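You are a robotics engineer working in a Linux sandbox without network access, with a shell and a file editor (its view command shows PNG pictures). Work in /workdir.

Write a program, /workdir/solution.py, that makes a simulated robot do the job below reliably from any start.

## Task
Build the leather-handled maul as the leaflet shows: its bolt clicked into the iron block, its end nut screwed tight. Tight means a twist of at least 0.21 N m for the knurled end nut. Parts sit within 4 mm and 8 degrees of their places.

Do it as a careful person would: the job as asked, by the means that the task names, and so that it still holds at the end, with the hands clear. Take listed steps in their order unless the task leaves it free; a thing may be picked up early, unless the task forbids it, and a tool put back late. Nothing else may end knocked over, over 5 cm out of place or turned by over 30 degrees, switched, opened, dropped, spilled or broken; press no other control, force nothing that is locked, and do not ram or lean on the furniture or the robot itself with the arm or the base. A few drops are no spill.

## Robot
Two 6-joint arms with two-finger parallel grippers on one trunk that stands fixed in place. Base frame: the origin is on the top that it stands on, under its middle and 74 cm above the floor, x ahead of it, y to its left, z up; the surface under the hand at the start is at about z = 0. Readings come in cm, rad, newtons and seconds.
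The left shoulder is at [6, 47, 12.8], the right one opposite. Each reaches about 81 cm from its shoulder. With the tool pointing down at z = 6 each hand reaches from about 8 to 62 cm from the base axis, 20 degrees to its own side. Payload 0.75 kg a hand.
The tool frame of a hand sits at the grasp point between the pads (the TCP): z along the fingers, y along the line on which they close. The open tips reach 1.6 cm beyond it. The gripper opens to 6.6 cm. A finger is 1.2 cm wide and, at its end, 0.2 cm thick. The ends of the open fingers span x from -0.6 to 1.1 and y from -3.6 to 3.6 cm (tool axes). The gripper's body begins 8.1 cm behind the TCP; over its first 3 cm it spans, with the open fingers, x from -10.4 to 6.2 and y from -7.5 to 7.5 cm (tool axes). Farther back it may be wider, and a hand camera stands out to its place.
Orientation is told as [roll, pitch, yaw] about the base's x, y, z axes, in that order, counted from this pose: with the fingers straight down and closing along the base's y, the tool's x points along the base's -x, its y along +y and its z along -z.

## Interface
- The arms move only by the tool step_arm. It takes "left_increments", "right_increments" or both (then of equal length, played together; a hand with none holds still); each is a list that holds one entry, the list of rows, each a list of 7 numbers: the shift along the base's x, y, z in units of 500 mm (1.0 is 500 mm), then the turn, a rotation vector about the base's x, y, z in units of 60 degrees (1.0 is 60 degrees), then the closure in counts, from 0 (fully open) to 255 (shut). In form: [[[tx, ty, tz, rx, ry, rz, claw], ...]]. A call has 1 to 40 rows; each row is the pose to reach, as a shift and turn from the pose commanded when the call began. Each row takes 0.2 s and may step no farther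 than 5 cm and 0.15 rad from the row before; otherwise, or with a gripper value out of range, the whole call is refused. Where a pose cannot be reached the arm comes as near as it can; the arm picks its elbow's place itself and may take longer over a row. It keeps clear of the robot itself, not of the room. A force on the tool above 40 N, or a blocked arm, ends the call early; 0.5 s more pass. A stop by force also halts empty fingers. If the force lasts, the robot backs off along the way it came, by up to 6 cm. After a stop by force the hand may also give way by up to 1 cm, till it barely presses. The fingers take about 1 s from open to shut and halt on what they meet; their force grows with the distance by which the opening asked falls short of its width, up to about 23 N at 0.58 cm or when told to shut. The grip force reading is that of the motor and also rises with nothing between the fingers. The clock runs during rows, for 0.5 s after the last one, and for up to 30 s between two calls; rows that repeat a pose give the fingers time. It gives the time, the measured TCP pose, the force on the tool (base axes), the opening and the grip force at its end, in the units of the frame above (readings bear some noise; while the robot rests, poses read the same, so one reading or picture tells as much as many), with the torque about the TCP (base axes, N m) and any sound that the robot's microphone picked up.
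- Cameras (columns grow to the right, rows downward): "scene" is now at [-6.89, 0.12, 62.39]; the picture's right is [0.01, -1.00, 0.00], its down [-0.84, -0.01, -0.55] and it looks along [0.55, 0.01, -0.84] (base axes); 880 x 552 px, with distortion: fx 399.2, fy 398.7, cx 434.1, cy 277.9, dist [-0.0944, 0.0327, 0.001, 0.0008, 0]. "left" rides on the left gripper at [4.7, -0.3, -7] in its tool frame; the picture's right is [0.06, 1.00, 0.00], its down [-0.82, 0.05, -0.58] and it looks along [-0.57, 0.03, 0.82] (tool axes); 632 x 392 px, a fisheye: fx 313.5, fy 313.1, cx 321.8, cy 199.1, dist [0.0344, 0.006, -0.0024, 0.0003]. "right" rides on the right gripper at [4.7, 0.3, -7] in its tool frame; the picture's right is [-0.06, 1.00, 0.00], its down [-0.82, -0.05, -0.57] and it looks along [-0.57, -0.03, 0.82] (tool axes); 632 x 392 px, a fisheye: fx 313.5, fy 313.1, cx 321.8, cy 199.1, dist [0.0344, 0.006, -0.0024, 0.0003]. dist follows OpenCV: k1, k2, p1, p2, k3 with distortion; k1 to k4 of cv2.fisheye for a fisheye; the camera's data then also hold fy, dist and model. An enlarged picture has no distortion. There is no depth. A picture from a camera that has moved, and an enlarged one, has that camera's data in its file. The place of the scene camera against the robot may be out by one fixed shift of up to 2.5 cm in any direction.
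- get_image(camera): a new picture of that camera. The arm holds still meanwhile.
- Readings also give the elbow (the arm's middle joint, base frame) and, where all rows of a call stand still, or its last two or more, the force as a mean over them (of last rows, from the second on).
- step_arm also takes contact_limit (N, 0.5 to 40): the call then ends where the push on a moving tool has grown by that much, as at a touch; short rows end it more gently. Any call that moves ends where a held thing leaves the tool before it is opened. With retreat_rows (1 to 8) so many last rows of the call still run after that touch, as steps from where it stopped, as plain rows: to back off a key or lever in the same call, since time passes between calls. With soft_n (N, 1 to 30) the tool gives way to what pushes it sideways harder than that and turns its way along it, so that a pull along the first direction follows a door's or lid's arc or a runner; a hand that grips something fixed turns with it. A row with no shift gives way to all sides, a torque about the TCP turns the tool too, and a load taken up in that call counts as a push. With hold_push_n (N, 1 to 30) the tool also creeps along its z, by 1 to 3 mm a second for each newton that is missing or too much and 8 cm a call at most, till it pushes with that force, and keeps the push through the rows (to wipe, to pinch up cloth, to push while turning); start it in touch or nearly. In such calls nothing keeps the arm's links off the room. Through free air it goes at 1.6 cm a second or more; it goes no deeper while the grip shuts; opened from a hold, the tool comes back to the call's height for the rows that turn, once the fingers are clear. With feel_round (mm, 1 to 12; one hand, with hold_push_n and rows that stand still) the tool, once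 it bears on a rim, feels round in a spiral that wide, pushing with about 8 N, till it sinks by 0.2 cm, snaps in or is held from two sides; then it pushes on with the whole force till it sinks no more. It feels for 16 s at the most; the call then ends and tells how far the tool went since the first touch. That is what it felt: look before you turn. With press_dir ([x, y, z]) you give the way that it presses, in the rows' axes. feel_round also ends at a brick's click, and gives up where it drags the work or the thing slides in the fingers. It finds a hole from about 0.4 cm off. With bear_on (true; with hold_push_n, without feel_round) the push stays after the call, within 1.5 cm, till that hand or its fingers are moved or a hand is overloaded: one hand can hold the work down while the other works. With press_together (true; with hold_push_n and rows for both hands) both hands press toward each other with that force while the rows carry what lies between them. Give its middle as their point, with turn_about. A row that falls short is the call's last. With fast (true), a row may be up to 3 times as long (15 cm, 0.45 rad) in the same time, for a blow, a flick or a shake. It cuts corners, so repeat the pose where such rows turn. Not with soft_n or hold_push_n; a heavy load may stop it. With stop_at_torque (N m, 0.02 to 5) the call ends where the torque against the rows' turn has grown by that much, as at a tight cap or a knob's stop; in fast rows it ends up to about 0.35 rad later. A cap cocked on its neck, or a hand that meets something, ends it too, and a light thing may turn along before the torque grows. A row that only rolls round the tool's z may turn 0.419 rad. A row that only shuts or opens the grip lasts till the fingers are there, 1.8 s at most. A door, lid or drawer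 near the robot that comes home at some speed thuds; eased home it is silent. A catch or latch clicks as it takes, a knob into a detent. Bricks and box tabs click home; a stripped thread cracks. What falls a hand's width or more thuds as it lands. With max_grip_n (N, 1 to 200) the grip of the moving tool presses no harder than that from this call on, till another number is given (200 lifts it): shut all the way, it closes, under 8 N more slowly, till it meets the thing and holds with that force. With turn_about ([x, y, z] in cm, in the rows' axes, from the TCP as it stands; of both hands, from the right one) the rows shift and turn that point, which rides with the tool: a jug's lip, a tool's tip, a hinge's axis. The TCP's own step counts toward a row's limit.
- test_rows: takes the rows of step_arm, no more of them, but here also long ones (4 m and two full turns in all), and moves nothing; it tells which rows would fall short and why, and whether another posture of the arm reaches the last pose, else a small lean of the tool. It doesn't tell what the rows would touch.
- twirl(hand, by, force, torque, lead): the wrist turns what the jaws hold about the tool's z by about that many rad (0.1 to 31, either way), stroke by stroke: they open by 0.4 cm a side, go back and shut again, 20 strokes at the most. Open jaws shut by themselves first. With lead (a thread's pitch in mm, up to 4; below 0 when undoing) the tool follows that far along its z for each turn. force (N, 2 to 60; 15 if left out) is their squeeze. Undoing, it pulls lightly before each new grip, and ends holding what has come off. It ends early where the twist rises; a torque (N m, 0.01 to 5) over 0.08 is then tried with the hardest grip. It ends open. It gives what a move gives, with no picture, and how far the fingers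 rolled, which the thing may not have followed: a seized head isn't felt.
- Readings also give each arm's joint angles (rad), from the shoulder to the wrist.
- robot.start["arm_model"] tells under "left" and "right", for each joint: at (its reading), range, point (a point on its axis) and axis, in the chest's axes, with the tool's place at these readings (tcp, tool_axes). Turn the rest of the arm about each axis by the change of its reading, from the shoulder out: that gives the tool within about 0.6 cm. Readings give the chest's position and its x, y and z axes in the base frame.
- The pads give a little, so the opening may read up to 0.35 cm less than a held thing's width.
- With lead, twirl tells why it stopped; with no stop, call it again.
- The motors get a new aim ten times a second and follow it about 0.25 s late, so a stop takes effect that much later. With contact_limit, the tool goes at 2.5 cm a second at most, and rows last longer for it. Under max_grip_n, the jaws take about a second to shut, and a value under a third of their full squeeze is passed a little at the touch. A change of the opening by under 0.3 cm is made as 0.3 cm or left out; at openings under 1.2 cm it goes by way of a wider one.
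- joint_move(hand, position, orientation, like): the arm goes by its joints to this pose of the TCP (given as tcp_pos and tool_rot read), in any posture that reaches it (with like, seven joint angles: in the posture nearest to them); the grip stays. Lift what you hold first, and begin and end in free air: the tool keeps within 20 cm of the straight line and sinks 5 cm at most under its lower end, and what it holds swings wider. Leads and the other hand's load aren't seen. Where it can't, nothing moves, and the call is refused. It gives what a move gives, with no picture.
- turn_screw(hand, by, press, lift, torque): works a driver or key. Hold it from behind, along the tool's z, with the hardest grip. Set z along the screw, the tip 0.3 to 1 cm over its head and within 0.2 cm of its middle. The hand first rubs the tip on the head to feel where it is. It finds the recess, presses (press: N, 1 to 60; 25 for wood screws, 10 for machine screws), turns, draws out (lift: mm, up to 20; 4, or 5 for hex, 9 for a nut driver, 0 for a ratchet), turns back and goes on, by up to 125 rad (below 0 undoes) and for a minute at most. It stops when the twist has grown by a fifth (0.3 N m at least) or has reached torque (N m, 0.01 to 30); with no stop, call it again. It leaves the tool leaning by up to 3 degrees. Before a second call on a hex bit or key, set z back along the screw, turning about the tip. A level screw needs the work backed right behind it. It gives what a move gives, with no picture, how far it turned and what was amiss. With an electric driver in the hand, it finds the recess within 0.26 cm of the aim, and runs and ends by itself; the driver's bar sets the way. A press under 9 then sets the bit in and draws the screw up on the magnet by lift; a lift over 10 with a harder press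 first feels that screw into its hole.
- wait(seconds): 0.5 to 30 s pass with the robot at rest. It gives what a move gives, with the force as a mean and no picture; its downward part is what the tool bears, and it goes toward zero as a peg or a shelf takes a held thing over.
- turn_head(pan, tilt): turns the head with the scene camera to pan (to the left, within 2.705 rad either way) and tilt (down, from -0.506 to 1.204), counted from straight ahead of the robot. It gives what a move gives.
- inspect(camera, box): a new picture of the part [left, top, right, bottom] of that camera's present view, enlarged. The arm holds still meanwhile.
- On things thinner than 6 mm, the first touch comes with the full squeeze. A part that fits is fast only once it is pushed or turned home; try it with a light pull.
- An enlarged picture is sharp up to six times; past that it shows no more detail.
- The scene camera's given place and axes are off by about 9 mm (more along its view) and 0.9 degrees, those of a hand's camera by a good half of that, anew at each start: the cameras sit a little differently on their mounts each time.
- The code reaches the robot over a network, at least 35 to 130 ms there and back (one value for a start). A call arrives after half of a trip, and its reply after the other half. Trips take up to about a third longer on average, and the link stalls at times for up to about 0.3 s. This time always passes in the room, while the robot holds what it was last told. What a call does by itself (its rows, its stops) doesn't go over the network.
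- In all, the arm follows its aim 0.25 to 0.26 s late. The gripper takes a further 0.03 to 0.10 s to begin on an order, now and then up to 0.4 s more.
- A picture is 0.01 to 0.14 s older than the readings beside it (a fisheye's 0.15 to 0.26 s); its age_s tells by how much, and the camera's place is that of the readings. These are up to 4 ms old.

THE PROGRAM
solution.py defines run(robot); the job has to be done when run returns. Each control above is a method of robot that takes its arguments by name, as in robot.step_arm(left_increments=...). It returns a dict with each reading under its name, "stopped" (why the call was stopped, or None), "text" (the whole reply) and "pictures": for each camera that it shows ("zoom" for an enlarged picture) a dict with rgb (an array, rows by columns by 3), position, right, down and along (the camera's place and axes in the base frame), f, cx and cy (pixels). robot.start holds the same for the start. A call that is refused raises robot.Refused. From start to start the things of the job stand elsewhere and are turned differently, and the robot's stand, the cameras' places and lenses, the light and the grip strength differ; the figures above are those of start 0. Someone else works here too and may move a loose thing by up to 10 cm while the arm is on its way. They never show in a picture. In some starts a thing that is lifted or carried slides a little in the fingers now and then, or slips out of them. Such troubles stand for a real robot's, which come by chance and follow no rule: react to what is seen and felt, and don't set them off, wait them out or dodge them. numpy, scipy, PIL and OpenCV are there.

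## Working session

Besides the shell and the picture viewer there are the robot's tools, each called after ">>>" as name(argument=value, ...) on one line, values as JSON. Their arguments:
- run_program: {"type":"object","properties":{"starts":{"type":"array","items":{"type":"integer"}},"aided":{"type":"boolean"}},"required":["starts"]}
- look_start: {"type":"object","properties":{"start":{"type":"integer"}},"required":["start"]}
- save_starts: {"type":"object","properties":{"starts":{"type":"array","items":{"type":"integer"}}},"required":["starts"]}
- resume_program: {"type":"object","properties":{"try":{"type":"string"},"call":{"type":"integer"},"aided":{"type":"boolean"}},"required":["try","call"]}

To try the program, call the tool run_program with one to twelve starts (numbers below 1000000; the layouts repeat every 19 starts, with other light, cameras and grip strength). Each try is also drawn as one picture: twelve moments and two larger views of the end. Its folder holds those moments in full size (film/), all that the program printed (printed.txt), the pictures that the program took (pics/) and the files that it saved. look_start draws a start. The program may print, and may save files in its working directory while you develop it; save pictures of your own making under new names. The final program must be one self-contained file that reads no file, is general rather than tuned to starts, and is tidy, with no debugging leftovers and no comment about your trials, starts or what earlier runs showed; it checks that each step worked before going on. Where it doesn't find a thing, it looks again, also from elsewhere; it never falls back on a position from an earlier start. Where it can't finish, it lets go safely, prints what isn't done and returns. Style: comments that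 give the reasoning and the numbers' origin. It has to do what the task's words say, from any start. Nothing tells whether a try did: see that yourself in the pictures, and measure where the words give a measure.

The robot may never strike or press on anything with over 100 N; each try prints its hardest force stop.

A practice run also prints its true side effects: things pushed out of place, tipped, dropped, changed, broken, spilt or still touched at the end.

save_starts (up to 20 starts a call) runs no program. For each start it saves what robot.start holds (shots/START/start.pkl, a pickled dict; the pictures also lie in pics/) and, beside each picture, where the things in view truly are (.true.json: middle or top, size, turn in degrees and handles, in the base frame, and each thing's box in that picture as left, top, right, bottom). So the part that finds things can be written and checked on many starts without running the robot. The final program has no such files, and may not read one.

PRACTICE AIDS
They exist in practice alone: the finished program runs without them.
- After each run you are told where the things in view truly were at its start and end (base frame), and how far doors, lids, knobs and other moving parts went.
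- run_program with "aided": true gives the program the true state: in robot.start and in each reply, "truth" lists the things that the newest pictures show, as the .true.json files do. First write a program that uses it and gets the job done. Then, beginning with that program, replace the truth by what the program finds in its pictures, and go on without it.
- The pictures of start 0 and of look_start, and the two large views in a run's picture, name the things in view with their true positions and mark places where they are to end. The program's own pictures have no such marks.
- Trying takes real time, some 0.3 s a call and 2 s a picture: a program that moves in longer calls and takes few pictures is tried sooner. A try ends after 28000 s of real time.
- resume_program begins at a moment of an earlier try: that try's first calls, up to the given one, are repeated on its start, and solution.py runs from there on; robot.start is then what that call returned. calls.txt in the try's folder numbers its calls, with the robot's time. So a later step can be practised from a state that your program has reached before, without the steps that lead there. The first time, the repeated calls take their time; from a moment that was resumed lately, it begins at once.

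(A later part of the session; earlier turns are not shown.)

>>> run_program(starts=[45,46,47,48,49], aided=true)

```text
start 45: the program ran to its end; ended at 31 s after 26 calls; force stops 0; side effects: none; picture: runs/025_start45/film.png
truly, at the start (base frame, cm): iron block middle [28.5, -6.5, 1.8], turned 156.0 degrees; nylon maul head middle [30.1, 11.0, 3.2], turned -90.0 degrees; brass end plate middle [20.8, 25.5, 0.9], turned -90.0 degrees; brass end plate middle [20.8, 17.5, 0.9], turned -90.0 degrees; silver ferrule middle [20.8, 10.0, 1.2], turned -90.0 degrees; steel core weight middle [30.3, 18.0, 3.1], turned -90.0 degrees; tan leather grip ring middle [30.0, -21.6, 1.2], turned -91.0 degrees; black leather grip ring middle [21.5, -21.4, 1.2], turned -91.0 degrees; black leather grip ring middle [29.7, -35.6, 1.2], turned -91.0 degrees; red leather grip ring middle [29.8, -28.6, 1.2], turned -91.0 degrees; tan leather grip ring middle [21.4, -28.4, 1.2], turned -91.0 degrees; brass pommel middle [21.2, -35.9, 1.1], turned -91.0 degrees; long hex bolt middle [30.3, 25.5, 10.6], turned -90.0 degrees; knurled end nut middle [25.6, -42.0, 1.4], turned -91.0 degrees; head parts tray middle [25.3, 18.0, 0.9], turned -90.0 degrees; leaflet middle [52.2, -6.2, 13.3], turned -88.0 degrees
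truly, at the end (base frame, cm): iron block middle [28.5, -6.5, 1.8], turned 156.0 degrees; nylon maul head middle [30.1, 11.0, 3.2], turned -90.0 degrees; brass end plate middle [20.8, 25.5, 0.9], turned -90.0 degrees; brass end plate middle [20.8, 17.5, 0.9], turned -90.0 degrees; silver ferrule middle [20.8, 10.0, 1.2], turned -90.0 degrees; steel core weight middle [30.3, 18.0, 3.1], turned -90.0 degrees; tan leather grip ring middle [30.0, -21.6, 1.2], turned -91.0 degrees; black leather grip ring middle [21.5, -21.4, 1.2], turned -91.0 degrees; black leather grip ring middle [29.7, -35.6, 1.2], turned -91.0 degrees; red leather grip ring middle [29.8, -28.6, 1.2], turned -91.0 degrees; tan leather grip ring middle [21.4, -28.4, 1.2], turned -91.0 degrees; brass pommel middle [21.2, -35.9, 1.1], turned -91.0 degrees; long hex bolt middle [30.3, 25.5, 10.6], turned -90.0 degrees; knurled end nut middle [25.6, -42.0, 1.4], turned -91.0 degrees; grip parts tray middle [25.3, -31.5, 0.7], turned -91.0 degrees; head parts tray middle [25.3, 18.0, 0.9], turned -90.0 degrees
 ^^^^^^^^^^^^^^^^^^^^^
AttributeError: 'Group' object has no attribute 'height'

start 46: the program ran to its end; ended at 30 s after 26 calls; force stops 0; side effects: none; picture: runs/025_start46/film.png
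truly, at the start (base frame, cm): iron block middle [28.2, 0.8, 1.8], turned 102.0 degrees; nylon maul head middle [25.1, 16.0, 3.2], turned -90.0 degrees; brass end plate middle [15.8, 30.5, 0.9], turned -90.0 degrees; brass end plate middle [15.8, 22.5, 0.9], turned -90.0 degrees; silver ferrule middle [15.8, 15.0, 1.2], turned -90.0 degrees; steel core weight middle [25.3, 23.0, 3.1], turned -90.0 degrees; tan leather grip ring middle [24.8, -16.5, 1.2], turned -90.0 degrees; black leather grip ring middle [16.3, -16.5, 1.2], turned -90.0 degrees; black leather grip ring middle [24.8, -30.5, 1.2], turned -90.0 degrees; red leather grip ring middle [24.8, -23.5, 1.2], turned -90.0 degrees; tan leather grip ring middle [16.3, -23.5, 1.2], turned -90.0 degrees; brass pommel middle [-0.3, -29.8, 0.7], turned -127.0 degrees; long hex bolt middle [25.3, 30.5, 10.6], turned -90.0 degrees; knurled end nut middle [20.8, -37.0, 1.4], turned -90.0 degrees; leaflet middle [50.0, -14.1, 13.3], turned -91.0 degrees; head parts tray middle [20.3, 23.0, 0.9], turned -90.0 degrees
truly, at the end (base frame, cm): iron block middle [28.2, 0.8, 1.8], turned 102.0 degrees; nylon maul head middle [25.1, 16.0, 3.2], turned -90.0 degrees; brass end plate middle [15.8, 30.5, 0.9], turned -90.0 degrees; brass end plate middle [15.8, 22.5, 0.9], turned -90.0 degrees; silver ferrule middle [15.8, 15.0, 1.2], turned -90.0 degrees; steel core weight middle [25.3, 23.0, 3.1], turned -90.0 degrees; tan leather grip ring middle [24.8, -16.5, 1.2], turned -90.0 degrees; black leather grip ring middle [16.3, -16.5, 1.2], turned -90.0 degrees; black leather grip ring middle [24.8, -30.5, 1.2], turned -90.0 degrees; red leather grip ring middle [24.8, -23.5, 1.2], turned -90.0 degrees; tan leather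 grip ring middle [16.3, -23.5, 1.2], turned -90.0 degrees; brass pommel middle [-0.3, -29.8, 0.7], turned -127.0 degrees; long hex bolt middle [25.3, 30.5, 10.6], turned -90.0 degrees; knurled end nut middle [20.8, -37.0, 1.4], turned -90.0 degrees; grip parts tray middle [20.3, -26.5, 0.7], turned -90.0 degrees; head parts tray middle [20.3, 23.0, 0.9], turned -90.0 degrees
 ^^^^^^^^^^^^^^^^^^^^^
AttributeError: 'Group' object has no attribute 'height'

start 47: the program ran to its end; ended at 32 s after 26 calls; force stops 0; side effects: none; picture: runs/025_start47/film.png
truly, at the start (base frame, cm): iron block middle [33.2, 7.1, 1.8], turned -2.0 degrees; nylon maul head middle [30.8, 21.0, 3.2], turned -90.0 degrees; brass end plate middle [21.4, 35.5, 0.9], turned -90.0 degrees; brass end plate middle [21.5, 27.5, 0.9], turned -90.0 degrees; silver ferrule middle [21.5, 20.0, 1.2], turned -90.0 degrees; steel core weight middle [31.0, 28.0, 3.1], turned -90.0 degrees; tan leather grip ring middle [31.5, -12.7, 1.2], turned -95.0 degrees; black leather grip ring middle [23.0, -12.1, 1.2], turned -95.0 degrees; black leather grip ring middle [30.4, -26.7, 1.2], turned -95.0 degrees; red leather grip ring middle [30.9, -19.7, 1.2], turned -95.0 degrees; tan leather grip ring middle [22.4, -19.0, 1.2], turned -95.0 degrees; brass pommel middle [21.8, -26.5, 1.1], turned -95.0 degrees; long hex bolt middle [30.9, 35.5, 10.6], turned -90.0 degrees; knurled end nut middle [25.9, -32.9, 1.4], turned -95.0 degrees; head parts tray middle [26.0, 28.0, 0.9], turned -90.0 degrees; leaflet middle [52.3, 2.8, 13.3], turned -93.0 degrees
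truly, at the end (base frame, cm): iron block middle [33.2, 7.1, 1.8], turned -2.0 degrees; nylon maul head middle [30.8, 21.0, 3.2], turned -90.0 degrees; brass end plate middle [21.4, 35.5, 0.9], turned -90.0 degrees; brass end plate middle [21.5, 27.5, 0.9], turned -90.0 degrees; silver ferrule middle [21.5, 20.0, 1.2], turned -90.0 degrees; steel core weight middle [31.0, 28.0, 3.1], turned -90.0 degrees; tan leather grip ring middle [31.5, -12.7, 1.2], turned -95.0 degrees; black leather grip ring middle [23.0, -12.1, 1.2], turned -95.0 degrees; black leather grip ring middle [30.4, -26.7, 1.2], turned -95.0 degrees; red leather grip ring middle [30.9, -19.7, 1.2], turned -95.0 degrees; tan leather grip ring middle [22.4, -19.0, 1.2], turned -95.0 degrees; brass pommel middle [21.8, -26.5, 1.1], turned -95.0 degrees; long hex bolt middle [30.9, 35.5, 10.6], turned -90.0 degrees; knurled end nut middle [25.9, -32.9, 1.4], turned -95.0 degrees; head parts tray middle [26.0, 28.0, 0.9], turned -90.0 degrees; grip parts tray middle [26.2, -22.3, 0.7], turned -95.0 degrees
 ^^^^^^^^^^^^^^^^^^^^^
AttributeError: 'Group' object has no attribute 'height'

start 48: the program ran to its end; ended at 32 s after 26 calls; force stops 0; side effects: none; picture: runs/025_start48/film.png
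truly, at the start (base frame, cm): iron block middle [36.0, 1.4, 1.8], turned -89.0 degrees; nylon maul head middle [40.4, 16.1, 3.2], turned -90.0 degrees; brass end plate middle [31.2, 30.6, 0.9], turned -90.0 degrees; brass end plate middle [31.1, 22.6, 0.9], turned -90.0 degrees; silver ferrule middle [31.1, 15.1, 1.2], turned -90.0 degrees; steel core weight middle [40.6, 23.1, 3.1], turned -90.0 degrees; tan leather grip ring middle [39.7, -17.4, 1.2], turned -94.0 degrees; black leather grip ring middle [31.2, -16.8, 1.2], turned -94.0 degrees; black leather grip ring middle [38.7, -31.4, 1.2], turned -94.0 degrees; red leather grip ring middle [39.2, -24.4, 1.2], turned -94.0 degrees; tan leather grip ring middle [30.7, -23.8, 1.2], turned -94.0 degrees; brass pommel middle [30.2, -31.3, 1.1], turned -94.0 degrees; long hex bolt middle [40.7, 30.6, 10.6], turned -90.0 degrees; knurled end nut middle [34.3, -37.6, 1.4], turned -94.0 degrees; head parts tray middle [35.6, 23.1, 0.9], turned -90.0 degrees; grip parts tray middle [34.5, -27.1, 0.7], turned -94.0 degrees
truly, at the end (base frame, cm): iron block middle [36.0, 1.4, 1.8], turned -89.0 degrees; nylon maul head middle [40.4, 16.1, 3.2], turned -90.0 degrees; brass end plate middle [31.2, 30.6, 0.9], turned -90.0 degrees; brass end plate middle [31.1, 22.6, 0.9], turned -90.0 degrees; silver ferrule middle [31.1, 15.1, 1.2], turned -90.0 degrees; steel core weight middle [40.6, 23.1, 3.1], turned -90.0 degrees; tan leather grip ring middle [39.7, -17.4, 1.2], turned -94.0 degrees; black leather grip ring middle [31.2, -16.8, 1.2], turned -94.0 degrees; black leather grip ring middle [38.7, -31.4, 1.2], turned -94.0 degrees; red leather grip ring middle [39.2, -24.4, 1.2], turned -94.0 degrees; tan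 leather grip ring middle [30.7, -23.8, 1.2], turned -94.0 degrees; brass pommel middle [30.2, -31.3, 1.1], turned -94.0 degrees; long hex bolt middle [40.7, 30.6, 10.6], turned -90.0 degrees; knurled end nut middle [34.3, -37.6, 1.4], turned -94.0 degrees; grip parts tray middle [34.5, -27.1, 0.7], turned -94.0 degrees; head parts tray middle [35.6, 23.1, 0.9], turned -90.0 degrees
 ^^^^^^^^^^^^^^^^^^^^^
AttributeError: 'Group' object has no attribute 'height'

start 49: the program ran to its end; ended at 31 s after 26 calls; force stops 0; side effects: none; picture: runs/025_start49/film.png
truly, at the start (base frame, cm): iron block middle [33.3, -6.0, 1.8], turned 142.0 degrees; nylon maul head middle [35.1, 11.0, 3.2], turned -90.0 degrees; brass end plate middle [25.8, 25.5, 0.9], turned -90.0 degrees; brass end plate middle [25.8, 17.5, 0.9], turned -90.0 degrees; silver ferrule middle [25.8, 10.0, 1.2], turned -90.0 degrees; steel core weight middle [35.3, 18.0, 3.1], turned -90.0 degrees; tan leather grip ring middle [34.8, -21.5, 1.2], turned -90.0 degrees; black leather grip ring middle [26.3, -21.5, 1.2], turned -90.0 degrees; black leather grip ring middle [34.8, -35.5, 1.2], turned -90.0 degrees; red leather grip ring middle [34.8, -28.5, 1.2], turned -90.0 degrees; tan leather grip ring middle [26.3, -28.5, 1.2], turned -90.0 degrees; brass pommel middle [12.6, -34.1, 0.7], turned 35.0 degrees; long hex bolt middle [35.3, 25.5, 10.6], turned -90.0 degrees; knurled end nut middle [30.8, -42.0, 1.4], turned -90.0 degrees; head parts tray middle [30.3, 18.0, 0.9], turned -90.0 degrees; leaflet middle [56.8, -1.3, 13.3], turned -94.0 degrees
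truly, at the end (base frame, cm): iron block middle [33.3, -6.0, 1.8], turned 142.0 degrees; nylon maul head middle [35.1, 11.0, 3.2], turned -90.0 degrees; brass end plate middle [25.8, 25.5, 0.9], turned -90.0 degrees; brass end plate middle [25.8, 17.5, 0.9], turned -90.0 degrees; silver ferrule middle [25.8, 10.0, 1.2], turned -90.0 degrees; steel core weight middle [35.3, 18.0, 3.1], turned -90.0 degrees; tan leather grip ring middle [34.8, -21.5, 1.2], turned -90.0 degrees; black leather grip ring middle [26.3, -21.5, 1.2], turned -90.0 degrees; black leather grip ring middle [34.8, -35.5, 1.2], turned -90.0 degrees; red leather grip ring middle [34.8, -28.5, 1.2], turned -90.0 degrees; tan leather grip ring middle [26.3, -28.5, 1.2], turned -90.0 degrees; brass pommel middle [12.6, -34.1, 0.7], turned 35.0 degrees; long hex bolt middle [35.3, 25.5, 10.6], turned -90.0 degrees; knurled end nut middle [30.8, -42.0, 1.4], turned -90.0 degrees; grip parts tray middle [30.3, -31.5, 0.7], turned -90.0 degrees; head parts tray middle [30.3, 18.0, 0.9], turned -90.0 degrees
 ^^^^^^^^^^^^^^^^^^^^^
AttributeError: 'Group' object has no attribute 'height'
```

```bash
cd /workdir && ls && wc -l src/* && cat build.py && cat src/10_geometry.py src/20_shapes.py
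```

```text
an1.py
an2.py
an3.py
an4.py
an5.py
an6.py
an7.py
an8.py
build.py
dev.py
exp.py
lib.py
nn.sh
ov.py
pics
runs
shapes.py
shots
solution.py
src
src_bak4
src_ctx2
start0
t1.py
t_fall.py
t_fall2.py
t_mount.py
t_nut.py
t_plan.py
t_plan2.py
t_sv.py
t_sv2.py
tmp
tools.py
vis.py
x1.py
x10.py
x2.py
x3.py
x4.py
x5.py
x6.py
x7.py
x8.py
x9.py
xa.py
xd.py
xe.py
    87 src/10_geometry.py
   120 src/20_shapes.py
   193 src/30_vision.py
   281 src/40_arm.py
   164 src/50_parts.py
   135 src/55_survey.py
   150 src/60_room.py
   761 src/70_job.py
    81 src/90_dev.py
  1972 total
import sys,glob,os
src=''.join(open(f).read() for f in sorted(glob.glob('src/[0-8]*.py')))
if len(sys.argv)>1:
    src+=open('src/90_dev.py').read()+open(sys.argv[1]).read()
    if len(sys.argv)>2:
        f=glob.glob(sys.argv[2])[-1]; n=int(f[:-4].split('_')[-1]); src+='\nCK=(%r,%d)\n'%(open(f).read(),n); print('resume call',n,f)
open('solution.py','w').write(src.rstrip()+'\n'); compile(src,'solution.py','exec')
import cv2
import numpy as np
from scipy.spatial import ConvexHull
from scipy.spatial.transform import Rotation

# ------------------------------------------------------------------ geometry
# Lengths are in cm, angles in rad; a pose is a 4 x 4 matrix.

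UP = np.array([0.0, 0.0, 1.0])
FINGERS_DOWN = np.diag([-1.0, 1.0, -1.0])  # tool axes at roll = pitch = yaw = 0


def unit(v):
    return np.asarray(v, float) / np.linalg.norm(v, axis=-1, keepdims=True)


def rotation(vector):
    return cv2.Rodrigues(np.array(vector, float))[0]


def rotation_vector(matrix):
    return Rotation.from_matrix(matrix).as_rotvec()


def wrap(angle, period=2 * np.pi):
    return (angle + period / 2) % period - period / 2


def frame(place=(0, 0, 0), axes=np.eye(3)):
    u, _, vt = np.linalg.svd(axes)  # readings are rounded: make the axes square
    pose = np.eye(4)
    pose[:3, :3], pose[:3, 3] = u @ vt, place
    return pose


def apply(pose, points):
    return np.asarray(points, float) @ pose[:3, :3].T + pose[:3, 3]


def moved(pose, shift=(0, 0, 0), turn=(0, 0, 0), about=None):
    """The pose turned about a point (its own origin if none), then shifted."""
    about = pose[:3, 3] if about is None else about
    spin = rotation(turn)
    return frame(about + spin @ (pose[:3, 3] - about) + shift, spin @ pose[:3, :3])


def difference(start, end):
    """The shift and the turn, six numbers, that take one pose to another."""
    return np.r_[end[:3, 3] - start[:3, 3], rotation_vector(end[:3, :3] @ start[:3, :3].T)]


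def hand_axes(heading, tilt):
    """Jaws level; the fingers lean by `tilt` from straight down toward `heading`."""
    return rotation(heading * UP) @ rotation([0, -tilt, 0]) @ FINGERS_DOWN


def yaw_of(pose):
    return np.arctan2(pose[1, 0] - pose[0, 1], pose[0, 0] + pose[1, 1])


def heading_of(pose):
    """Of a hand with its jaws level."""
    return np.arctan2(-pose[0, 1], pose[1, 1])


def lean_of(pose):
    return np.arccos(np.clip(pose[2, 2], -1, 1))


def hidden_by(solids, eye, points):
    """Which points lie in or behind any of the convex solids (corner points, margin)."""
    hidden = np.zeros(len(points), bool)
    for corners, margin in solids:
        planes = ConvexHull(corners).equations
        at_eye = planes[:, :3] @ eye + planes[:, 3] - margin
        slope = (points - eye) @ planes[:, :3].T
        crossing = -at_eye / np.where(np.abs(slope) < 1e-9, 1e-9, slope)
        enter = np.where(slope < 0, crossing, 0).max(1)
        leave = np.where(slope >= 0, crossing, 1).min(1)
        hidden |= np.maximum(enter, 0) < np.minimum(leave, 1)
    return hidden


def apply_each(poses, point):
    return poses[..., :3, :3] @ point + poses[..., :3, 3]


# -------------------------------------------------------------------- shapes
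# A shape gives its visible edges, as points and tangents in its own frame,
# for an eye in that frame and a spacing of the points.


class Turned:
    """A turned shape about z; the profile (r, z) runs anticlockwise round its section."""

    def __init__(self, profile, grooves=()):
        self.profile = np.array(profile, float)
        self.grooves = grooves
        self.radius = self.profile[:, 0].max()
        self.bottom, self.height = self.profile[:, 1].min(), self.profile[:, 1].max()

    def raised(self, by):
        return Turned(self.profile + (0, by), np.add(self.grooves, by))

    def corners(self):
        around = np.linspace(0, 2 * np.pi, 20, endpoint=False)
        return np.array([(r * np.cos(a), r * np.sin(a), z) for r, z in self.profile for a in around])

    def edges(self, eye, step):
        sides = np.diff(self.profile, axis=0)
        normals = unit(np.c_[sides[:, 1], -sides[:, 0]])
        distance, bearing = np.hypot(eye[0], eye[1]), np.arctan2(eye[1], eye[0])
        circles = [(self.radius, z, [(1, 0)]) for z in self.grooves]
        for k in range(1, len(self.profile) - 1):
            r, z = self.profile[k]
            upper = z > (self.bottom + self.height) / 2
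            in_bore = normals[k - 1:k + 1, 0].min() < -0.1
            if not in_bore or (eye[2] > self.height if upper else eye[2] < self.bottom):
                circles.append((r, z, normals[k - 1:k + 1]))
        points, tangents = [np.empty((0, 3))], [np.empty((0, 3))]
        for r, z, faces in circles:  # a circle shows where one of its two faces does
            count = max(16, int(2 * np.pi * r / step))
            a = (np.arange(count) + 0.5) * 2 * np.pi / count
            a = a[np.any([out * (distance * np.cos(a) - r) + up * (eye[2] - z) > 0
                          for out, up in faces], axis=0)] + bearing
            points.append(np.c_[r * np.cos(a), r * np.sin(a), np.full(len(a), z)])
            tangents.append(np.c_[-np.sin(a), np.cos(a), 0 * a])
        for (r, z), side, (out, up) in zip(self.profile, sides, normals):  # flanks, where the sight grazes
            count = int(np.hypot(*side) / step)
            grazing = (r - up * (eye[2] - z) / max(out, 1e-6)) / max(distance, 1e-6)
            if out > 0.3 and count >= 2 and abs(grazing) < 1:
                along = (r, z) + np.outer((np.arange(count) + 0.5) / count, side)
                for a in bearing + np.arccos(grazing) * np.array([1, -1]):
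                    section = np.array([[np.cos(a), np.sin(a), 0], UP])
                    points.append(along @ section)
                    tangents.append(np.tile(unit(side) @ section, (count, 1)))
        return np.vstack(points), np.vstack(tangents)


class Lines:
    """Straight edges that always show."""

    def __init__(self, segments):
        self.segments = np.array(segments, float)

    def edges(self, eye, step):
        points, tangents = [], []
        for a, b in self.segments:
            count = max(2, int(np.linalg.norm(b - a) / step))
            points.append(a + np.outer((np.arange(count) + 1) / (count + 1), b - a))
            tangents.append(np.tile(unit(b - a), (count, 1)))
        return np.vstack(points), np.vstack(tangents)


class Prism:
    """A hexagonal prism that stands on z = 0, with a corner on x."""

    def __init__(self, flats, height):
        self.foot, self.height = hexagon(flats, 0).segments, height

    def corners(self):
        return np.vstack([self.foot[:, 0], self.foot[:, 0] + self.height * UP])

    def edges(self, eye, step):
        middles, rise = self.foot.mean(1), self.height * UP
        facing = ((eye - middles) * middles).sum(1) > 0
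        upright = [(a, a + rise) for a in self.foot[facing | np.roll(facing, 1), 0]]
        rims = [*self.foot[facing | (eye[2] < 0)], *self.foot[facing | (eye[2] > self.height)] + rise]
        return Lines(upright + rims).edges(eye, step)


class Group:
    """Shapes in one frame; a solid one hides the edges of those listed before it."""

    def __init__(self, *shapes):
        self.shapes = shapes

    def edges(self, eye, step):
        points, tangents = np.empty((0, 3)), np.empty((0, 3))
        for shape in self.shapes:
            if not isinstance(shape, Lines):
                shown = ~hidden_by([(shape.corners(), -0.01)], eye, points)
                points, tangents = points[shown], tangents[shown]
            new = shape.edges(eye, step)
            points, tangents = np.vstack([points, new[0]]), np.vstack([tangents, new[1]])
        return points, tangents


def bored(outside, bore=0.53, grooves=()):
    """A turned part with a through hole, whose mouths are chamfered by 0.6 mm."""
    top = outside[-1][1]
    return Turned([(bore, 0.07), (bore, 0.06), (bore + 0.06, 0), *outside,
                   (bore + 0.06, top), (bore, top - 0.06), (bore, top - 0.07)], grooves)


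def tube(radius, height, chamfer, **options):
    return bored([(radius - chamfer, 0), (radius, chamfer),
                  (radius, height - chamfer), (radius - chamfer, height)], **options)


def hexagon(flats, z):
    """A hexagon with a corner on x."""
    corners = [(flats / 3 ** 0.5 * np.cos(a), flats / 3 ** 0.5 * np.sin(a), z)
               for a in np.arange(7) * np.pi / 3]
    return Lines(list(zip(corners, corners[1:])))
```

```bash
cd /workdir && cat src/30_vision.py
```

```text
# -------------------------------------------------------------------- vision


def camera_pose(picture):
    return frame(picture['position'], np.array([picture['right'], picture['down'], picture['along']]).T)


class View:
    """A picture with its lens, taken from `pose` (the pose it came with, if none)."""

    def __init__(self, picture, pose=None):
        self.rgb = np.asarray(picture['rgb'])
        self.focal = np.array([picture['f'], picture.get('fy', picture['f'])])
        self.centre = np.array([picture['cx'], picture['cy']])
        self.lens = picture.get('model')
        self.distortion = np.array(picture.get('dist', []), float)
        self.pose = camera_pose(picture) if pose is None else pose
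        self.smoothed = {}

    @property
    def eye(self):
        return self.pose[:3, 3]

    def project(self, points):
        local = (np.asarray(points, float) - self.eye) @ self.pose[:3, :3]
        if self.lens == 'fisheye':
            off_axis = np.maximum(np.hypot(local[..., 0], local[..., 1]), 1e-9)
            angle = np.arctan2(off_axis, local[..., 2])
            bent = angle * np.polyval([*self.distortion[::-1], 1], angle ** 2)
            flat = local[..., :2] * (bent / off_axis)[..., None]
        else:
            flat = local[..., :2] / np.maximum(local[..., 2:], 1e-3)
            if len(self.distortion):
                k1, k2, p1, p2, k3 = self.distortion
                x, y = flat[..., 0], flat[..., 1]
                r2 = np.minimum(x * x + y * y, 4.0)  # the polynomial holds only within the picture
                gain = np.polyval([k3, k2, k1, 1], r2)
                flat = np.stack([x * gain + 2 * p1 * x * y + p2 * (r2 + 2 * x * x),
                                 y * gain + 2 * p2 * x * y + p1 * (r2 + 2 * y * y)], -1)
        return flat * self.focal + self.centre

    def inside(self, pixels, margin=3):
        size = np.array(self.rgb.shape[1::-1])
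        return ((pixels > margin) & (pixels < size - 1 - margin)).all(-1)

    def reduced(self, share):
        """A smaller copy of an enlarged view."""
        cx, cy = (self.centre + 0.5) * share - 0.5
        rgb = cv2.resize(self.rgb, None, fx=share, fy=share, interpolation=cv2.INTER_AREA)
        return View({'rgb': rgb, 'f': self.focal[0] * share, 'fy': self.focal[1] * share, 'cx': cx, 'cy': cy}, self.pose)

    def smooth(self, blur):
        """The blurred logarithm of the picture: an edge is as strong in shade as in light."""
        if blur not in self.smoothed:
            self.smoothed[blur] = cv2.GaussianBlur(np.log(self.rgb.astype(np.float32) + 25), (0, 0), blur)
        return self.smoothed[blur]


def sample(image, pixels):
    """The image at an array of pixel places (rows, columns, 2)."""
    return cv2.remap(image, np.asarray(pixels, np.float32), None, cv2.INTER_LINEAR,
                     borderMode=cv2.BORDER_REPLICATE)


EDGE_STEP = 0.12  # a step in log brightness that counts as half an edge; well above the grain


class Outline:
    """The edges of a shape as a view should show them, a point every few pixels."""

    def __init__(self, view, shape, pose, spacing, solids=(), border=3):
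        eye = apply(np.linalg.inv(pose), view.eye)
        pixel = np.linalg.norm(eye) / view.focal[0]
        points, tangents = shape.edges(eye, spacing * pixel)
        points, tangents = apply(pose, points), tangents @ pose[:3, :3].T
        shown = view.inside(view.project(points), border) & ~hidden_by(solids, view.eye, points)
        self.view, self.points = view, points[shown]
        self.pixels = view.project(self.points)
        along = (view.project(self.points + 1e-3 * tangents[shown]) - self.pixels) / 1e-3
        self.lengths = np.linalg.norm(along, axis=1) * spacing * pixel ** 2  # cm across the sight
        self.along = unit(along + 1e-9)
        self.across = self.along[:, ::-1] * (1, -1)

    def sensitivity(self, about):
        """Pixels that each point moves across its edge for a shift and a turn of the shape."""
        shift = np.stack([((self.view.project(self.points + 1e-3 * axis) - self.pixels) * self.across).sum(1)
                          for axis in np.eye(3)], 1) / 1e-3
        return np.c_[shift, np.cross(self.points - about, shift)]

    def edges_near(self, reach):
        """Offsets (pixels) and strengths (0 to 1) of the picture's edges across each point."""
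        blur = 1.0 if reach < 6 else 1.5
        half = int(np.ceil(2 * reach / blur)) + 2
        offsets = np.arange(-half, half + 1) * blur / 2
        line = self.pixels[:, None] + offsets[:, None] * self.across[:, None]
        values = sum(sample(self.view.smooth(blur), line + k * blur * self.along[:, None])
                     for k in (-1.5, 0, 1.5)) / 3
        slope = 2.5 * np.linalg.norm(values[:, 2:] - values[:, :-2], axis=2)  # 2.5: a step's peak = its height
        before, here, after = slope[:, :-2], slope[:, 1:-1], slope[:, 2:]
        vertex = np.clip(0.5 * (before - after) / np.minimum(before - 2 * here + after, -1e-9), -0.5, 0.5)
        peak = (here > before) & (here >= after)
        return offsets[2:-2] + vertex * blur / 2, peak * here ** 2 / (here ** 2 + EDGE_STEP ** 2)


def edge_tensor(view, blur):
    """Squares and product of the picture's slopes along its rows and columns."""
    gx, gy = (cv2.Sobel(view.smooth(blur), cv2.CV_32F, *order, scale=2.5 * blur / 8) for order in ((1, 0), (0, 1)))
    return np.dstack([(gx * gx).sum(2), (gx * gy).sum(2), (gy * gy).sum(2)])


def agreement(tensor, across):
    """0 to 1: how clearly there is an edge, and one that runs the expected way."""
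    right = (tensor[..., 0] * across[..., 0] ** 2 + 2 * tensor[..., 1] * across[..., 0] * across[..., 1]
             + tensor[..., 2] * across[..., 1] ** 2)
    wrong = tensor[..., 0] + tensor[..., 2] - right
    return right / (right + 6 * wrong + EDGE_STEP ** 2)


def search(view, shape, pose, reach, depth=0.0, solids=(), count=3):
    """The few best matches for the pose, shifted by up to `reach` across the sight and `depth` along it."""
    outline = Outline(view, shape, pose, 9, solids)
    if len(outline.points) < 8:
        return [pose]
    sight = outline.points.mean(0) - view.eye
    distance = np.linalg.norm(sight)
    right = unit(np.cross(view.pose[:3, 1], sight))
    plane = np.array([right, np.cross(sight, right) / distance])
    pixel = distance / view.focal[0]
    blur = max(2.0, round(reach / pixel / 30, 1))  # a wide search goes in coarser steps
    steps = np.arange(-reach, reach + 1e-6, 0.9 * blur * pixel)
    grid = np.stack(np.meshgrid(steps, steps), -1).reshape(-1, 2)
    grid = grid[np.hypot(*grid.T) <= reach] @ plane
    spread = np.sqrt(outline.pixels.var(0).sum())
    layers = min(10, int(depth / distance * spread / blur))  # from one to the next the outline grows by the blur
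    tensor, thin = edge_tensor(view, blur), slice(None, None, len(outline.points) // 100 + 1)
    shifts, scores = [], []
    for farther in np.arange(-layers, layers + 1) * depth / max(layers, 1):
        shifts.append(grid + (grid + sight) * farther / distance)
        pixels = view.project(outline.points[thin] + shifts[-1][:, None])
        scores.append((agreement(sample(tensor, pixels), outline.across[thin]) * view.inside(pixels)).mean(1))
    shifts, scores, across = np.vstack(shifts), np.concatenate(scores), np.tile(grid, (len(scores), 1))
    poses, best = [], scores.max()
    while len(poses) < count and scores.max() > 0.6 * best:
        poses.append(moved(pose, shifts[scores.argmax()]))
        scores[np.linalg.norm(across - across[scores.argmax()], axis=1) < 3 * blur * pixel] = -1
    return poses or [pose]


class Fit:
    """The pose at which a shape's edges lie on the picture's.

    `slack` is how far the given pose may be out (a shift and a turn: six
    numbers, or a covariance). `support` is the share of the edges that the
    picture bears out, `evidence` their length beyond the third that may be
    chance, and `covariance` what remains uncertain.
    """

    def __init__(self, view, shape, pose, slack, solids=(), reaches=(8, 4, 2.5)):
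        prior = np.linalg.inv(np.diag(np.square(slack)) if np.ndim(slack) == 1 else slack)
        self.pose, self.support, self.evidence, self.covariance = pose, 0.0, 0.0, np.linalg.inv(prior)
        for reach in reaches:
            outline = Outline(view, shape, self.pose, 4, solids)
            if len(outline.points) < 8:
                self.support = self.evidence = 0.0
                return
            offsets, strengths = outline.edges_near(reach)
            sensitivity = outline.sensitivity(self.pose[:3, 3])
            pull, step = prior @ difference(self.pose, pose), np.zeros(6)
            for width in np.repeat([reach / 2.5, reach / 3.5], 4):
                # Each point leans on the edges near it; one with none near counts for nothing.
                weights = strengths * np.exp(-0.5 * ((offsets - (sensitivity @ step)[:, None]) / width) ** 2)
                total = weights.sum(1)
                target = (weights * offsets).sum(1) / (total + 1e-9)
                weighted = sensitivity.T * total / (total + 0.25) / (6 * width ** 2)  # 6: neighbours err together
                information = weighted @ sensitivity + prior
                step = np.linalg.solve(information, weighted @ target + pull)
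            left = offsets - (sensitivity @ step)[:, None]
            borne_out = (strengths * np.exp(-0.5 * (left / max(width, 1.0)) ** 2)).max(1)
            self.support, self.evidence = borne_out.mean(), (borne_out - 0.3) @ outline.lengths
            self.pose, self.covariance = moved(self.pose, step[:3], step[3:]), np.linalg.inv(information)


def find(view, shape, pose, slack, reach, depth=0.0, solids=(), reaches=(8, 4, 2.5)):
    """The best fit from a search round the pose. After a wide search it may lie on the wrong one of
    two close edges, so a weak fit is followed by a fine search."""
    fits = [Fit(view, shape, start, slack, solids, reaches) for start in search(view, shape, pose, reach, depth, solids)]
    best = max(fits, key=lambda fit: fit.support)
    if 0.25 < best.support < 0.6 and reach > 0.5:
        fits += [Fit(view, shape, start, slack, solids, reaches[1:])
                 for start in search(view, shape, best.pose, 0.35, min(depth, 1.0), solids)]
    return max(fits, key=lambda fit: fit.support)
```

```bash
cd /workdir && cat src/40_arm.py
```

```text
# ---------------------------------------------------------------------- arms

JOINTS = [0, 1, 3, 4, 5, 6]  # the third of the seven readings is no joint
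FULL_OPENING = 6.6
# Friction leaves each joint this far behind its command (rad), as read after moves both ways.
FRICTION_LAG = np.array([2.5, 11.0, 8.0, 3.0, 2.5, 3.0]) * 1e-3
STIFFNESS = np.array([130.0, 265, 227, 65, 140, 15])  # N m/rad: the force readings against the joints' give
WRIST_FRICTION = 0.04  # N m: what the last joint's torque reads when it turns freely
SAG = 0.3e-3  # rad by which a joint sinks for each cm that the hand's weight stands out from it
FINGER_END = np.array([0.4, 0.0, 1.575])  # midway between the fingertips, tool axes
TIP_CORNER = np.array([0.887, 0.0, 1.575])  # the tips' corner on the camera's side: the lowest of a leaning hand


class Trouble(Exception):
    """A step didn't work out."""


def finger_corner(opening, side, back, camera_side, outer):
    """A point on a finger's long edge, `back` from its tip; the tapers are measured in pictures."""
    x = TIP_CORNER[0] + 0.204 * back if camera_side else -0.088 - 0.362 * back
    y = opening / 2 + (0.205 + 0.42 * back if outer else 0.1 * back)
    return x, side * y, TIP_CORNER[2] - back


def finger_corners(opening, side, backs):
    return np.array([finger_corner(opening, side, back, camera_side, outer)
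                     for back in backs for camera_side in (0, 1) for outer in (0, 1)])


def finger_edges(opening):
    """The three edges of each finger that the hand's camera sees against the room."""
    ends = (((0, 0, 0), (4.5, 0, 0)), ((0, 0, 0), (0, 1, 0)), ((0, 1, 1), (4, 1, 1)))
    return Lines([[finger_corner(opening, side, *end) for end in pair] for side in (1, -1) for pair in ends])


def hand_balls(opening):
    """Balls (x, y, z, radius) that fill the hand: fingers, rail, camera, housing and wrist."""
    fingers = np.vstack([finger_corners(opening, side, (0, 1.5, 3, 5, 7)) for side in (1, -1)])
    rail = [(x, y, -8.5, 1.7) for x in (-1.2, 1.2) for y in (-6.2, -3.1, 0, 3.1, 6.2)]
    body = [(4.95, 0, -8.3, 1.35), (-9.2, 0, -10.9, 3.0), (-4.5, 0, -10.5, 2.0),
            (0, 0, -13, 3.2), (0, 0, -17, 3.2), (0, 0, -20, 3.8)]
    return np.vstack([np.c_[fingers, np.zeros(len(fingers))], rail, body])


class Arm:
    """One arm: where its hand truly is, and how to bring it somewhere.

    The joint readings are off by constant angles, `offsets`; poses given to
    or by an arm are true ones, joint angles are those that it reads.
    """

    def __init__(self, robot, side, arms):
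        self.robot, self.side, self.arms = robot, side, arms
        start = robot.start
        model = start['arm_model'][side]
        chest = frame(start['chest position'], np.array(start['chest axes']).T)
        self.axes = unit(np.array(model['axis'])[JOINTS]) @ chest[:3, :3].T
        self.points = apply(chest, np.array(model['point'])[JOINTS])
        self.shoulder = self.points[1]
        self.twists = np.zeros((6, 4, 4))
        self.twists[:, :3, :3] = [np.cross(np.eye(3), axis) for axis in self.axes]
        self.twists[:, :3, 3] = np.cross(self.points, self.axes)
        self.home = np.array(model['at'])[JOINTS]
        self.home_pose = chest @ frame(model['tcp'], np.array(model['tool_axes']).T)
        self.limits = np.array(model['range'])[JOINTS].T + [[0.04], [-0.04]]
        self.offsets = np.zeros(6)
        self.read(start)
        self.command = self.joints.copy()
        self.bias = np.zeros(6)  # where the joints rest against their command, friction and sag apart
        self.lag = FRICTION_LAG
        self.anchored, self.mounted = False, False
        self.heard = []
        self.claw = 0.0
        self.strain = np.zeros(6)  # how far the command lies beyond the joints so as to push
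        self.load = np.empty((0, 4))  # balls that fill what the hand holds, tool axes
        self.wide = View(start['pictures'][side])
        read_axes = Rotation.from_euler('xyz', start[side + '_tool_rot']).as_matrix() @ FINGERS_DOWN
        self.mount = np.linalg.inv(frame(start[side + '_tcp_pos'], read_axes)) @ self.wide.pose

    def read(self, reply):
        self.joints = np.array(reply[self.side + '_joint angles'])[JOINTS]
        self.opening = reply[self.side + '_finger_gap']
        self.force = np.array(reply[self.side + '_wrist_force'])
        self.torque = np.array(reply[self.side + '_ft_torque'])

    # -- kinematics

    def links(self, angles):
        """How each link has moved from its home pose, for one or many sets of true angles."""
        change = (angles - self.home)[..., None, None]
        links = np.eye(4) + np.sin(change) * self.twists + (1 - np.cos(change)) * (self.twists @ self.twists)
        for j in range(1, 6):
            links[..., j, :, :] = links[..., j - 1, :, :] @ links[..., j, :, :]
        return links

    def pose_at(self, joints):
        return self.links(joints + self.offsets)[..., 5, :, :] @ self.home_pose

    @property
    def pose(self):
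        return self.pose_at(self.joints)

    def jacobian(self, joints, point):
        links = self.links(joints + self.offsets)
        axes = np.einsum('jab,jb->ja', links[:, :3, :3], self.axes)
        points = np.einsum('jab,jb->ja', links[:, :3, :3], self.points) + links[:, :3, 3]
        return np.vstack([np.cross(axes, point - points).T, axes.T])

    def bearing(self, place):
        return np.arctan2(place[1] - self.shoulder[1], place[0] - self.shoulder[0])

    def solve(self, pose, near=None):
        """Joint readings for a pose, or None. The wrist always bends the same way, and never
        by under 0.2 rad: when it is straight, a small move swings two joints round."""
        joints = np.array(self.home if near is None else near, float)
        weight = np.array([1, 1, 1, 20, 20, 20.0])  # a turn counts by the hand's length
        for _ in range(80):
            here = self.pose_at(joints)
            error = weight * difference(here, pose)
            if np.abs(error).max() < 2e-3:
                break
            jacobian = weight[:, None] * self.jacobian(joints, here[:3, 3])
            step = np.linalg.solve(jacobian.T @ jacobian + 0.3 * np.eye(6), jacobian.T @ error)
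            joints += step * min(1, 0.4 / np.abs(step).max())
        else:
            return None
        if joints[4] < 0:
            joints[3:] = (joints + self.offsets)[3:] * (1, -1, 1) + (np.pi, 0, np.pi) - self.offsets[3:]
        joints = wrap(joints)
        inside = (joints > self.limits[0]).all() and (joints < self.limits[1]).all()
        return joints if inside and joints[4] > 0.2 and joints[2] < 2.95 else None

    def line(self, end, start=None, about=None):
        """Joint readings along a straight move of the TCP, or of a point that rides with it."""
        path = [self.joints if start is None else start]
        begin = self.pose_at(path[0])
        about = begin[:3, 3] if about is None else about
        turn = difference(begin, end)[3:]
        shift = apply(end @ np.linalg.inv(begin), about) - about
        count = int(max(np.linalg.norm(shift) / 1.5, np.linalg.norm(turn) / 0.06)) + 1
        for share in np.arange(1, count + 1) / count:
            joints = self.solve(moved(begin, share * shift, share * turn, about), path[-1])
            if joints is None or np.abs(joints - path[-1]).max() > 0.5:
                return None
            path.append(joints)

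    def balls(self, joints, opening=None):
        """Balls that fill the forearm, the hand and its load, for many sets of joint readings."""
        links = self.links(np.atleast_2d(joints) + self.offsets)
        forearm = np.linspace(self.points[2], self.points[4], 7)[:-1]
        hand = np.vstack([hand_balls(self.opening if opening is None else opening), self.load])
        groups = (links[:, 2], forearm), (links[:, 5], apply(self.home_pose, hand[:, :3]))
        centres = np.concatenate([np.einsum('nab,kb->nka', link[:, :3, :3], points) + link[:, None, :3, 3]
                                  for link, points in groups], 1)
        return centres, np.r_[np.full(len(forearm), 4.0), hand[:, 3]]

    def fingers(self, margin):
        """The fingers as solids that hide things from a camera."""
        return [(apply(self.pose, finger_corners(self.opening, side, (0, 7))), margin) for side in (1, -1)]

    # -- motion

    def follow(self, path, speed=3.0, opening=None, touching=False, push=(0, 0, 0), **options):
        """Runs along joint readings at `speed` cm a row, easing in and out; gives the reply.

        Each joint is commanded its friction lag beyond where it is to go, so
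        that it gets there. What then remains is taken as the arm's sag, unless
        the hand is `touching` something. `push` is a force for the fingertips to end with.
        """
        if opening is not None:
            self.claw = float(np.clip(255 * (1 - opening / FULL_OPENING), 0, 255))
        poses = self.pose_at(path)
        steps = np.array([difference(a, b) for a, b in zip(poses, poses[1:])])
        # A row's limits are 5 cm and 0.15 rad; 1.3 is the peak speed of the easing over the mean.
        cost = np.max([np.linalg.norm(steps[:, :3], axis=1) / speed, np.linalg.norm(steps[:, 3:], axis=1) / 0.11,
                       np.abs(np.diff(path, axis=0)).max(1) / 0.16], axis=0)
        marks = np.r_[0, np.cumsum(cost + 1e-9)]
        time = np.linspace(0, 1, int(1.3 * marks[-1]) + 2)[1:]
        eased = (time - 0.3 * np.sin(2 * np.pi * time) / (2 * np.pi)) * marks[-1]
        aims = np.array([np.interp(eased, marks, column) for column in path.T]).T
        # A command that merely lies lower would also push sideways; this one pushes just as asked.
        strain = push @ self.jacobian(path[-1], apply(poses[-1], FINGER_END))[:3] / 100 / STIFFNESS
        sags = [self.sag(path[0]), self.sag(path[-1])]
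        place, way, commands = self.joints, np.zeros(6), [self.command - self.strain]
        for aim, share in zip(aims, eased / marks[-1]):
            moves = np.abs(aim - place) > 3e-4
            way, place = np.where(moves, np.sign(aim - place), way), np.where(moves, aim, place)
            middle = place - self.bias - (1 - share) * sags[0] - share * sags[1]
            kept = np.clip(commands[-1], middle - self.lag, middle + self.lag)
            commands.append(np.where(moves, middle + way * self.lag, kept))
        # Two rows at rest let the arm arrive; a sideways push builds up slowly, over five more.
        slow = 5 * bool(np.any(push[:2]))
        commands = commands[1:] + commands[-1:] * (2 + slow)
        shares = np.interp(np.arange(len(commands)), [-1, 2 + slow], [0, 1])[:, None]
        commands, self.strain = list(commands + shares * strain + (1 - shares) * self.strain), strain
        for first in range(0, len(commands), 40):
            reply = self.send(commands[first:first + 40], **options)
            if reply['stopped']:
                return reply
        note('    moved', self.side[0], 'miss', (self.joints - path[-1]) * 1e3, 'way', way, difference(poses[-1], self.pose)[:3], 'F', self.force)
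        if not touching:
            # A fast move ends anywhere in the friction's play, so it teaches less.
            miss = (self.joints - path[-1]) * np.abs(way) * (0.5 if speed < 2 else 0.2)
            self.bias = self.bias + miss
            self.lag = np.clip(self.lag - 0.4 * way * miss, 0.6 * FRICTION_LAG, 1.7 * FRICTION_LAG)
        return reply

    def sag(self, joints):
        return -SAG * self.jacobian(joints, apply(self.pose_at(joints), (-1.5, 0, -11.5)))[2]

    def anchor(self):
        """Makes the command known. Rows count from it, and at the start or after a stop it can only
        be guessed; joint_move sets it outright. Needs free air."""
        command = self.joints - self.sag(self.joints)
        pose = self.pose_at(command - self.offsets)
        angles = Rotation.from_matrix(pose[:3, :3] @ FINGERS_DOWN).as_euler('xyz')
        try:
            reply = self.robot.joint_move(hand=self.side, position=pose[:3, 3].tolist(), orientation=angles.tolist(),
                                          like=np.insert(command, 2, 0).tolist())
        except self.robot.Refused:
            return
        self.command, self.bias, self.anchored = command, np.zeros(6), True
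        self.heed(reply)

    def send(self, commands, **options):
        poses = self.pose_at(np.array([self.command, *commands]) - self.offsets)  # as the robot reckons them
        units = np.repeat([50.0, np.radians(60)], 3)
        rows = [[*map(float, difference(poses[0], pose) / units), self.claw] for pose in poses[1:]]
        try:
            reply = self.robot.step_arm(**{self.side + '_increments': [rows]}, **options)
        except self.robot.Refused as refusal:
            self.lose_command()
            raise Trouble(str(refusal))
        self.command = commands[-1]
        self.heed(reply)
        return reply

    def heed(self, reply):
        for arm in self.arms.values():
            arm.read(reply)
        if reply.get('heard'):
            self.heard.append(reply['heard'])
        if not reply['stopped'] and 'out of reach' in reply['text']:
            reply['stopped'] = 'the %s arm fell short' % self.side
        if reply['stopped']:
            self.lose_command()

    def lose_command(self):
        """A call that stopped or fell short leaves the command about where the arm rests."""
        self.command, self.anchored, self.strain = self.joints - self.bias - self.sag(self.joints), False, np.zeros(6)

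    def grip(self, opening):
        self.claw = float(np.clip(255 * (1 - opening / FULL_OPENING), 0, 255))
        return self.send([self.command] * 2)

    # -- the hand's camera

    def look(self, points, margin):
        """An enlarged view of the points and `margin` cm around them; None if they are out of sight."""
        self.wide.pose = self.pose @ self.mount
        pixels = self.wide.project(points)
        size = np.array(self.wide.rgb.shape[1::-1])
        if not self.wide.inside(pixels.mean(0), -20):
            return None
        pad = margin * self.wide.focal[0] / np.linalg.norm(np.mean(points, 0) - self.wide.eye)
        low, high = np.maximum(pixels.min(0) - pad, 0), np.minimum(pixels.max(0) + pad, size)
        half = np.clip((high - low).max() / 2, size[0] / 12, size[1] / 2 - 1)  # sharp up to six times
        middle = np.clip((low + high) / 2, half, size - half)
        box = [int(v) for v in (*(middle - half), *(middle + half))]
        return View(self.robot.inspect(camera=self.side, box=box)['pictures']['zoom'], self.wide.pose)

    def find_mount(self, picture):
        """Places the camera on the hand by the fingers in its picture."""
        fit = find(View(picture, self.mount), finger_edges(self.opening), np.eye(4),
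                   [0.4] * 3 + [0.008] * 3, reach=1.4, depth=2.5, reaches=(10, 6, 4, 2.5))
        note('mount', self.side, fit.support, fit.pose[:3, 3])
        if fit.support > 0.7:
            self.mount, self.mounted = np.linalg.inv(fit.pose) @ self.mount, True
```

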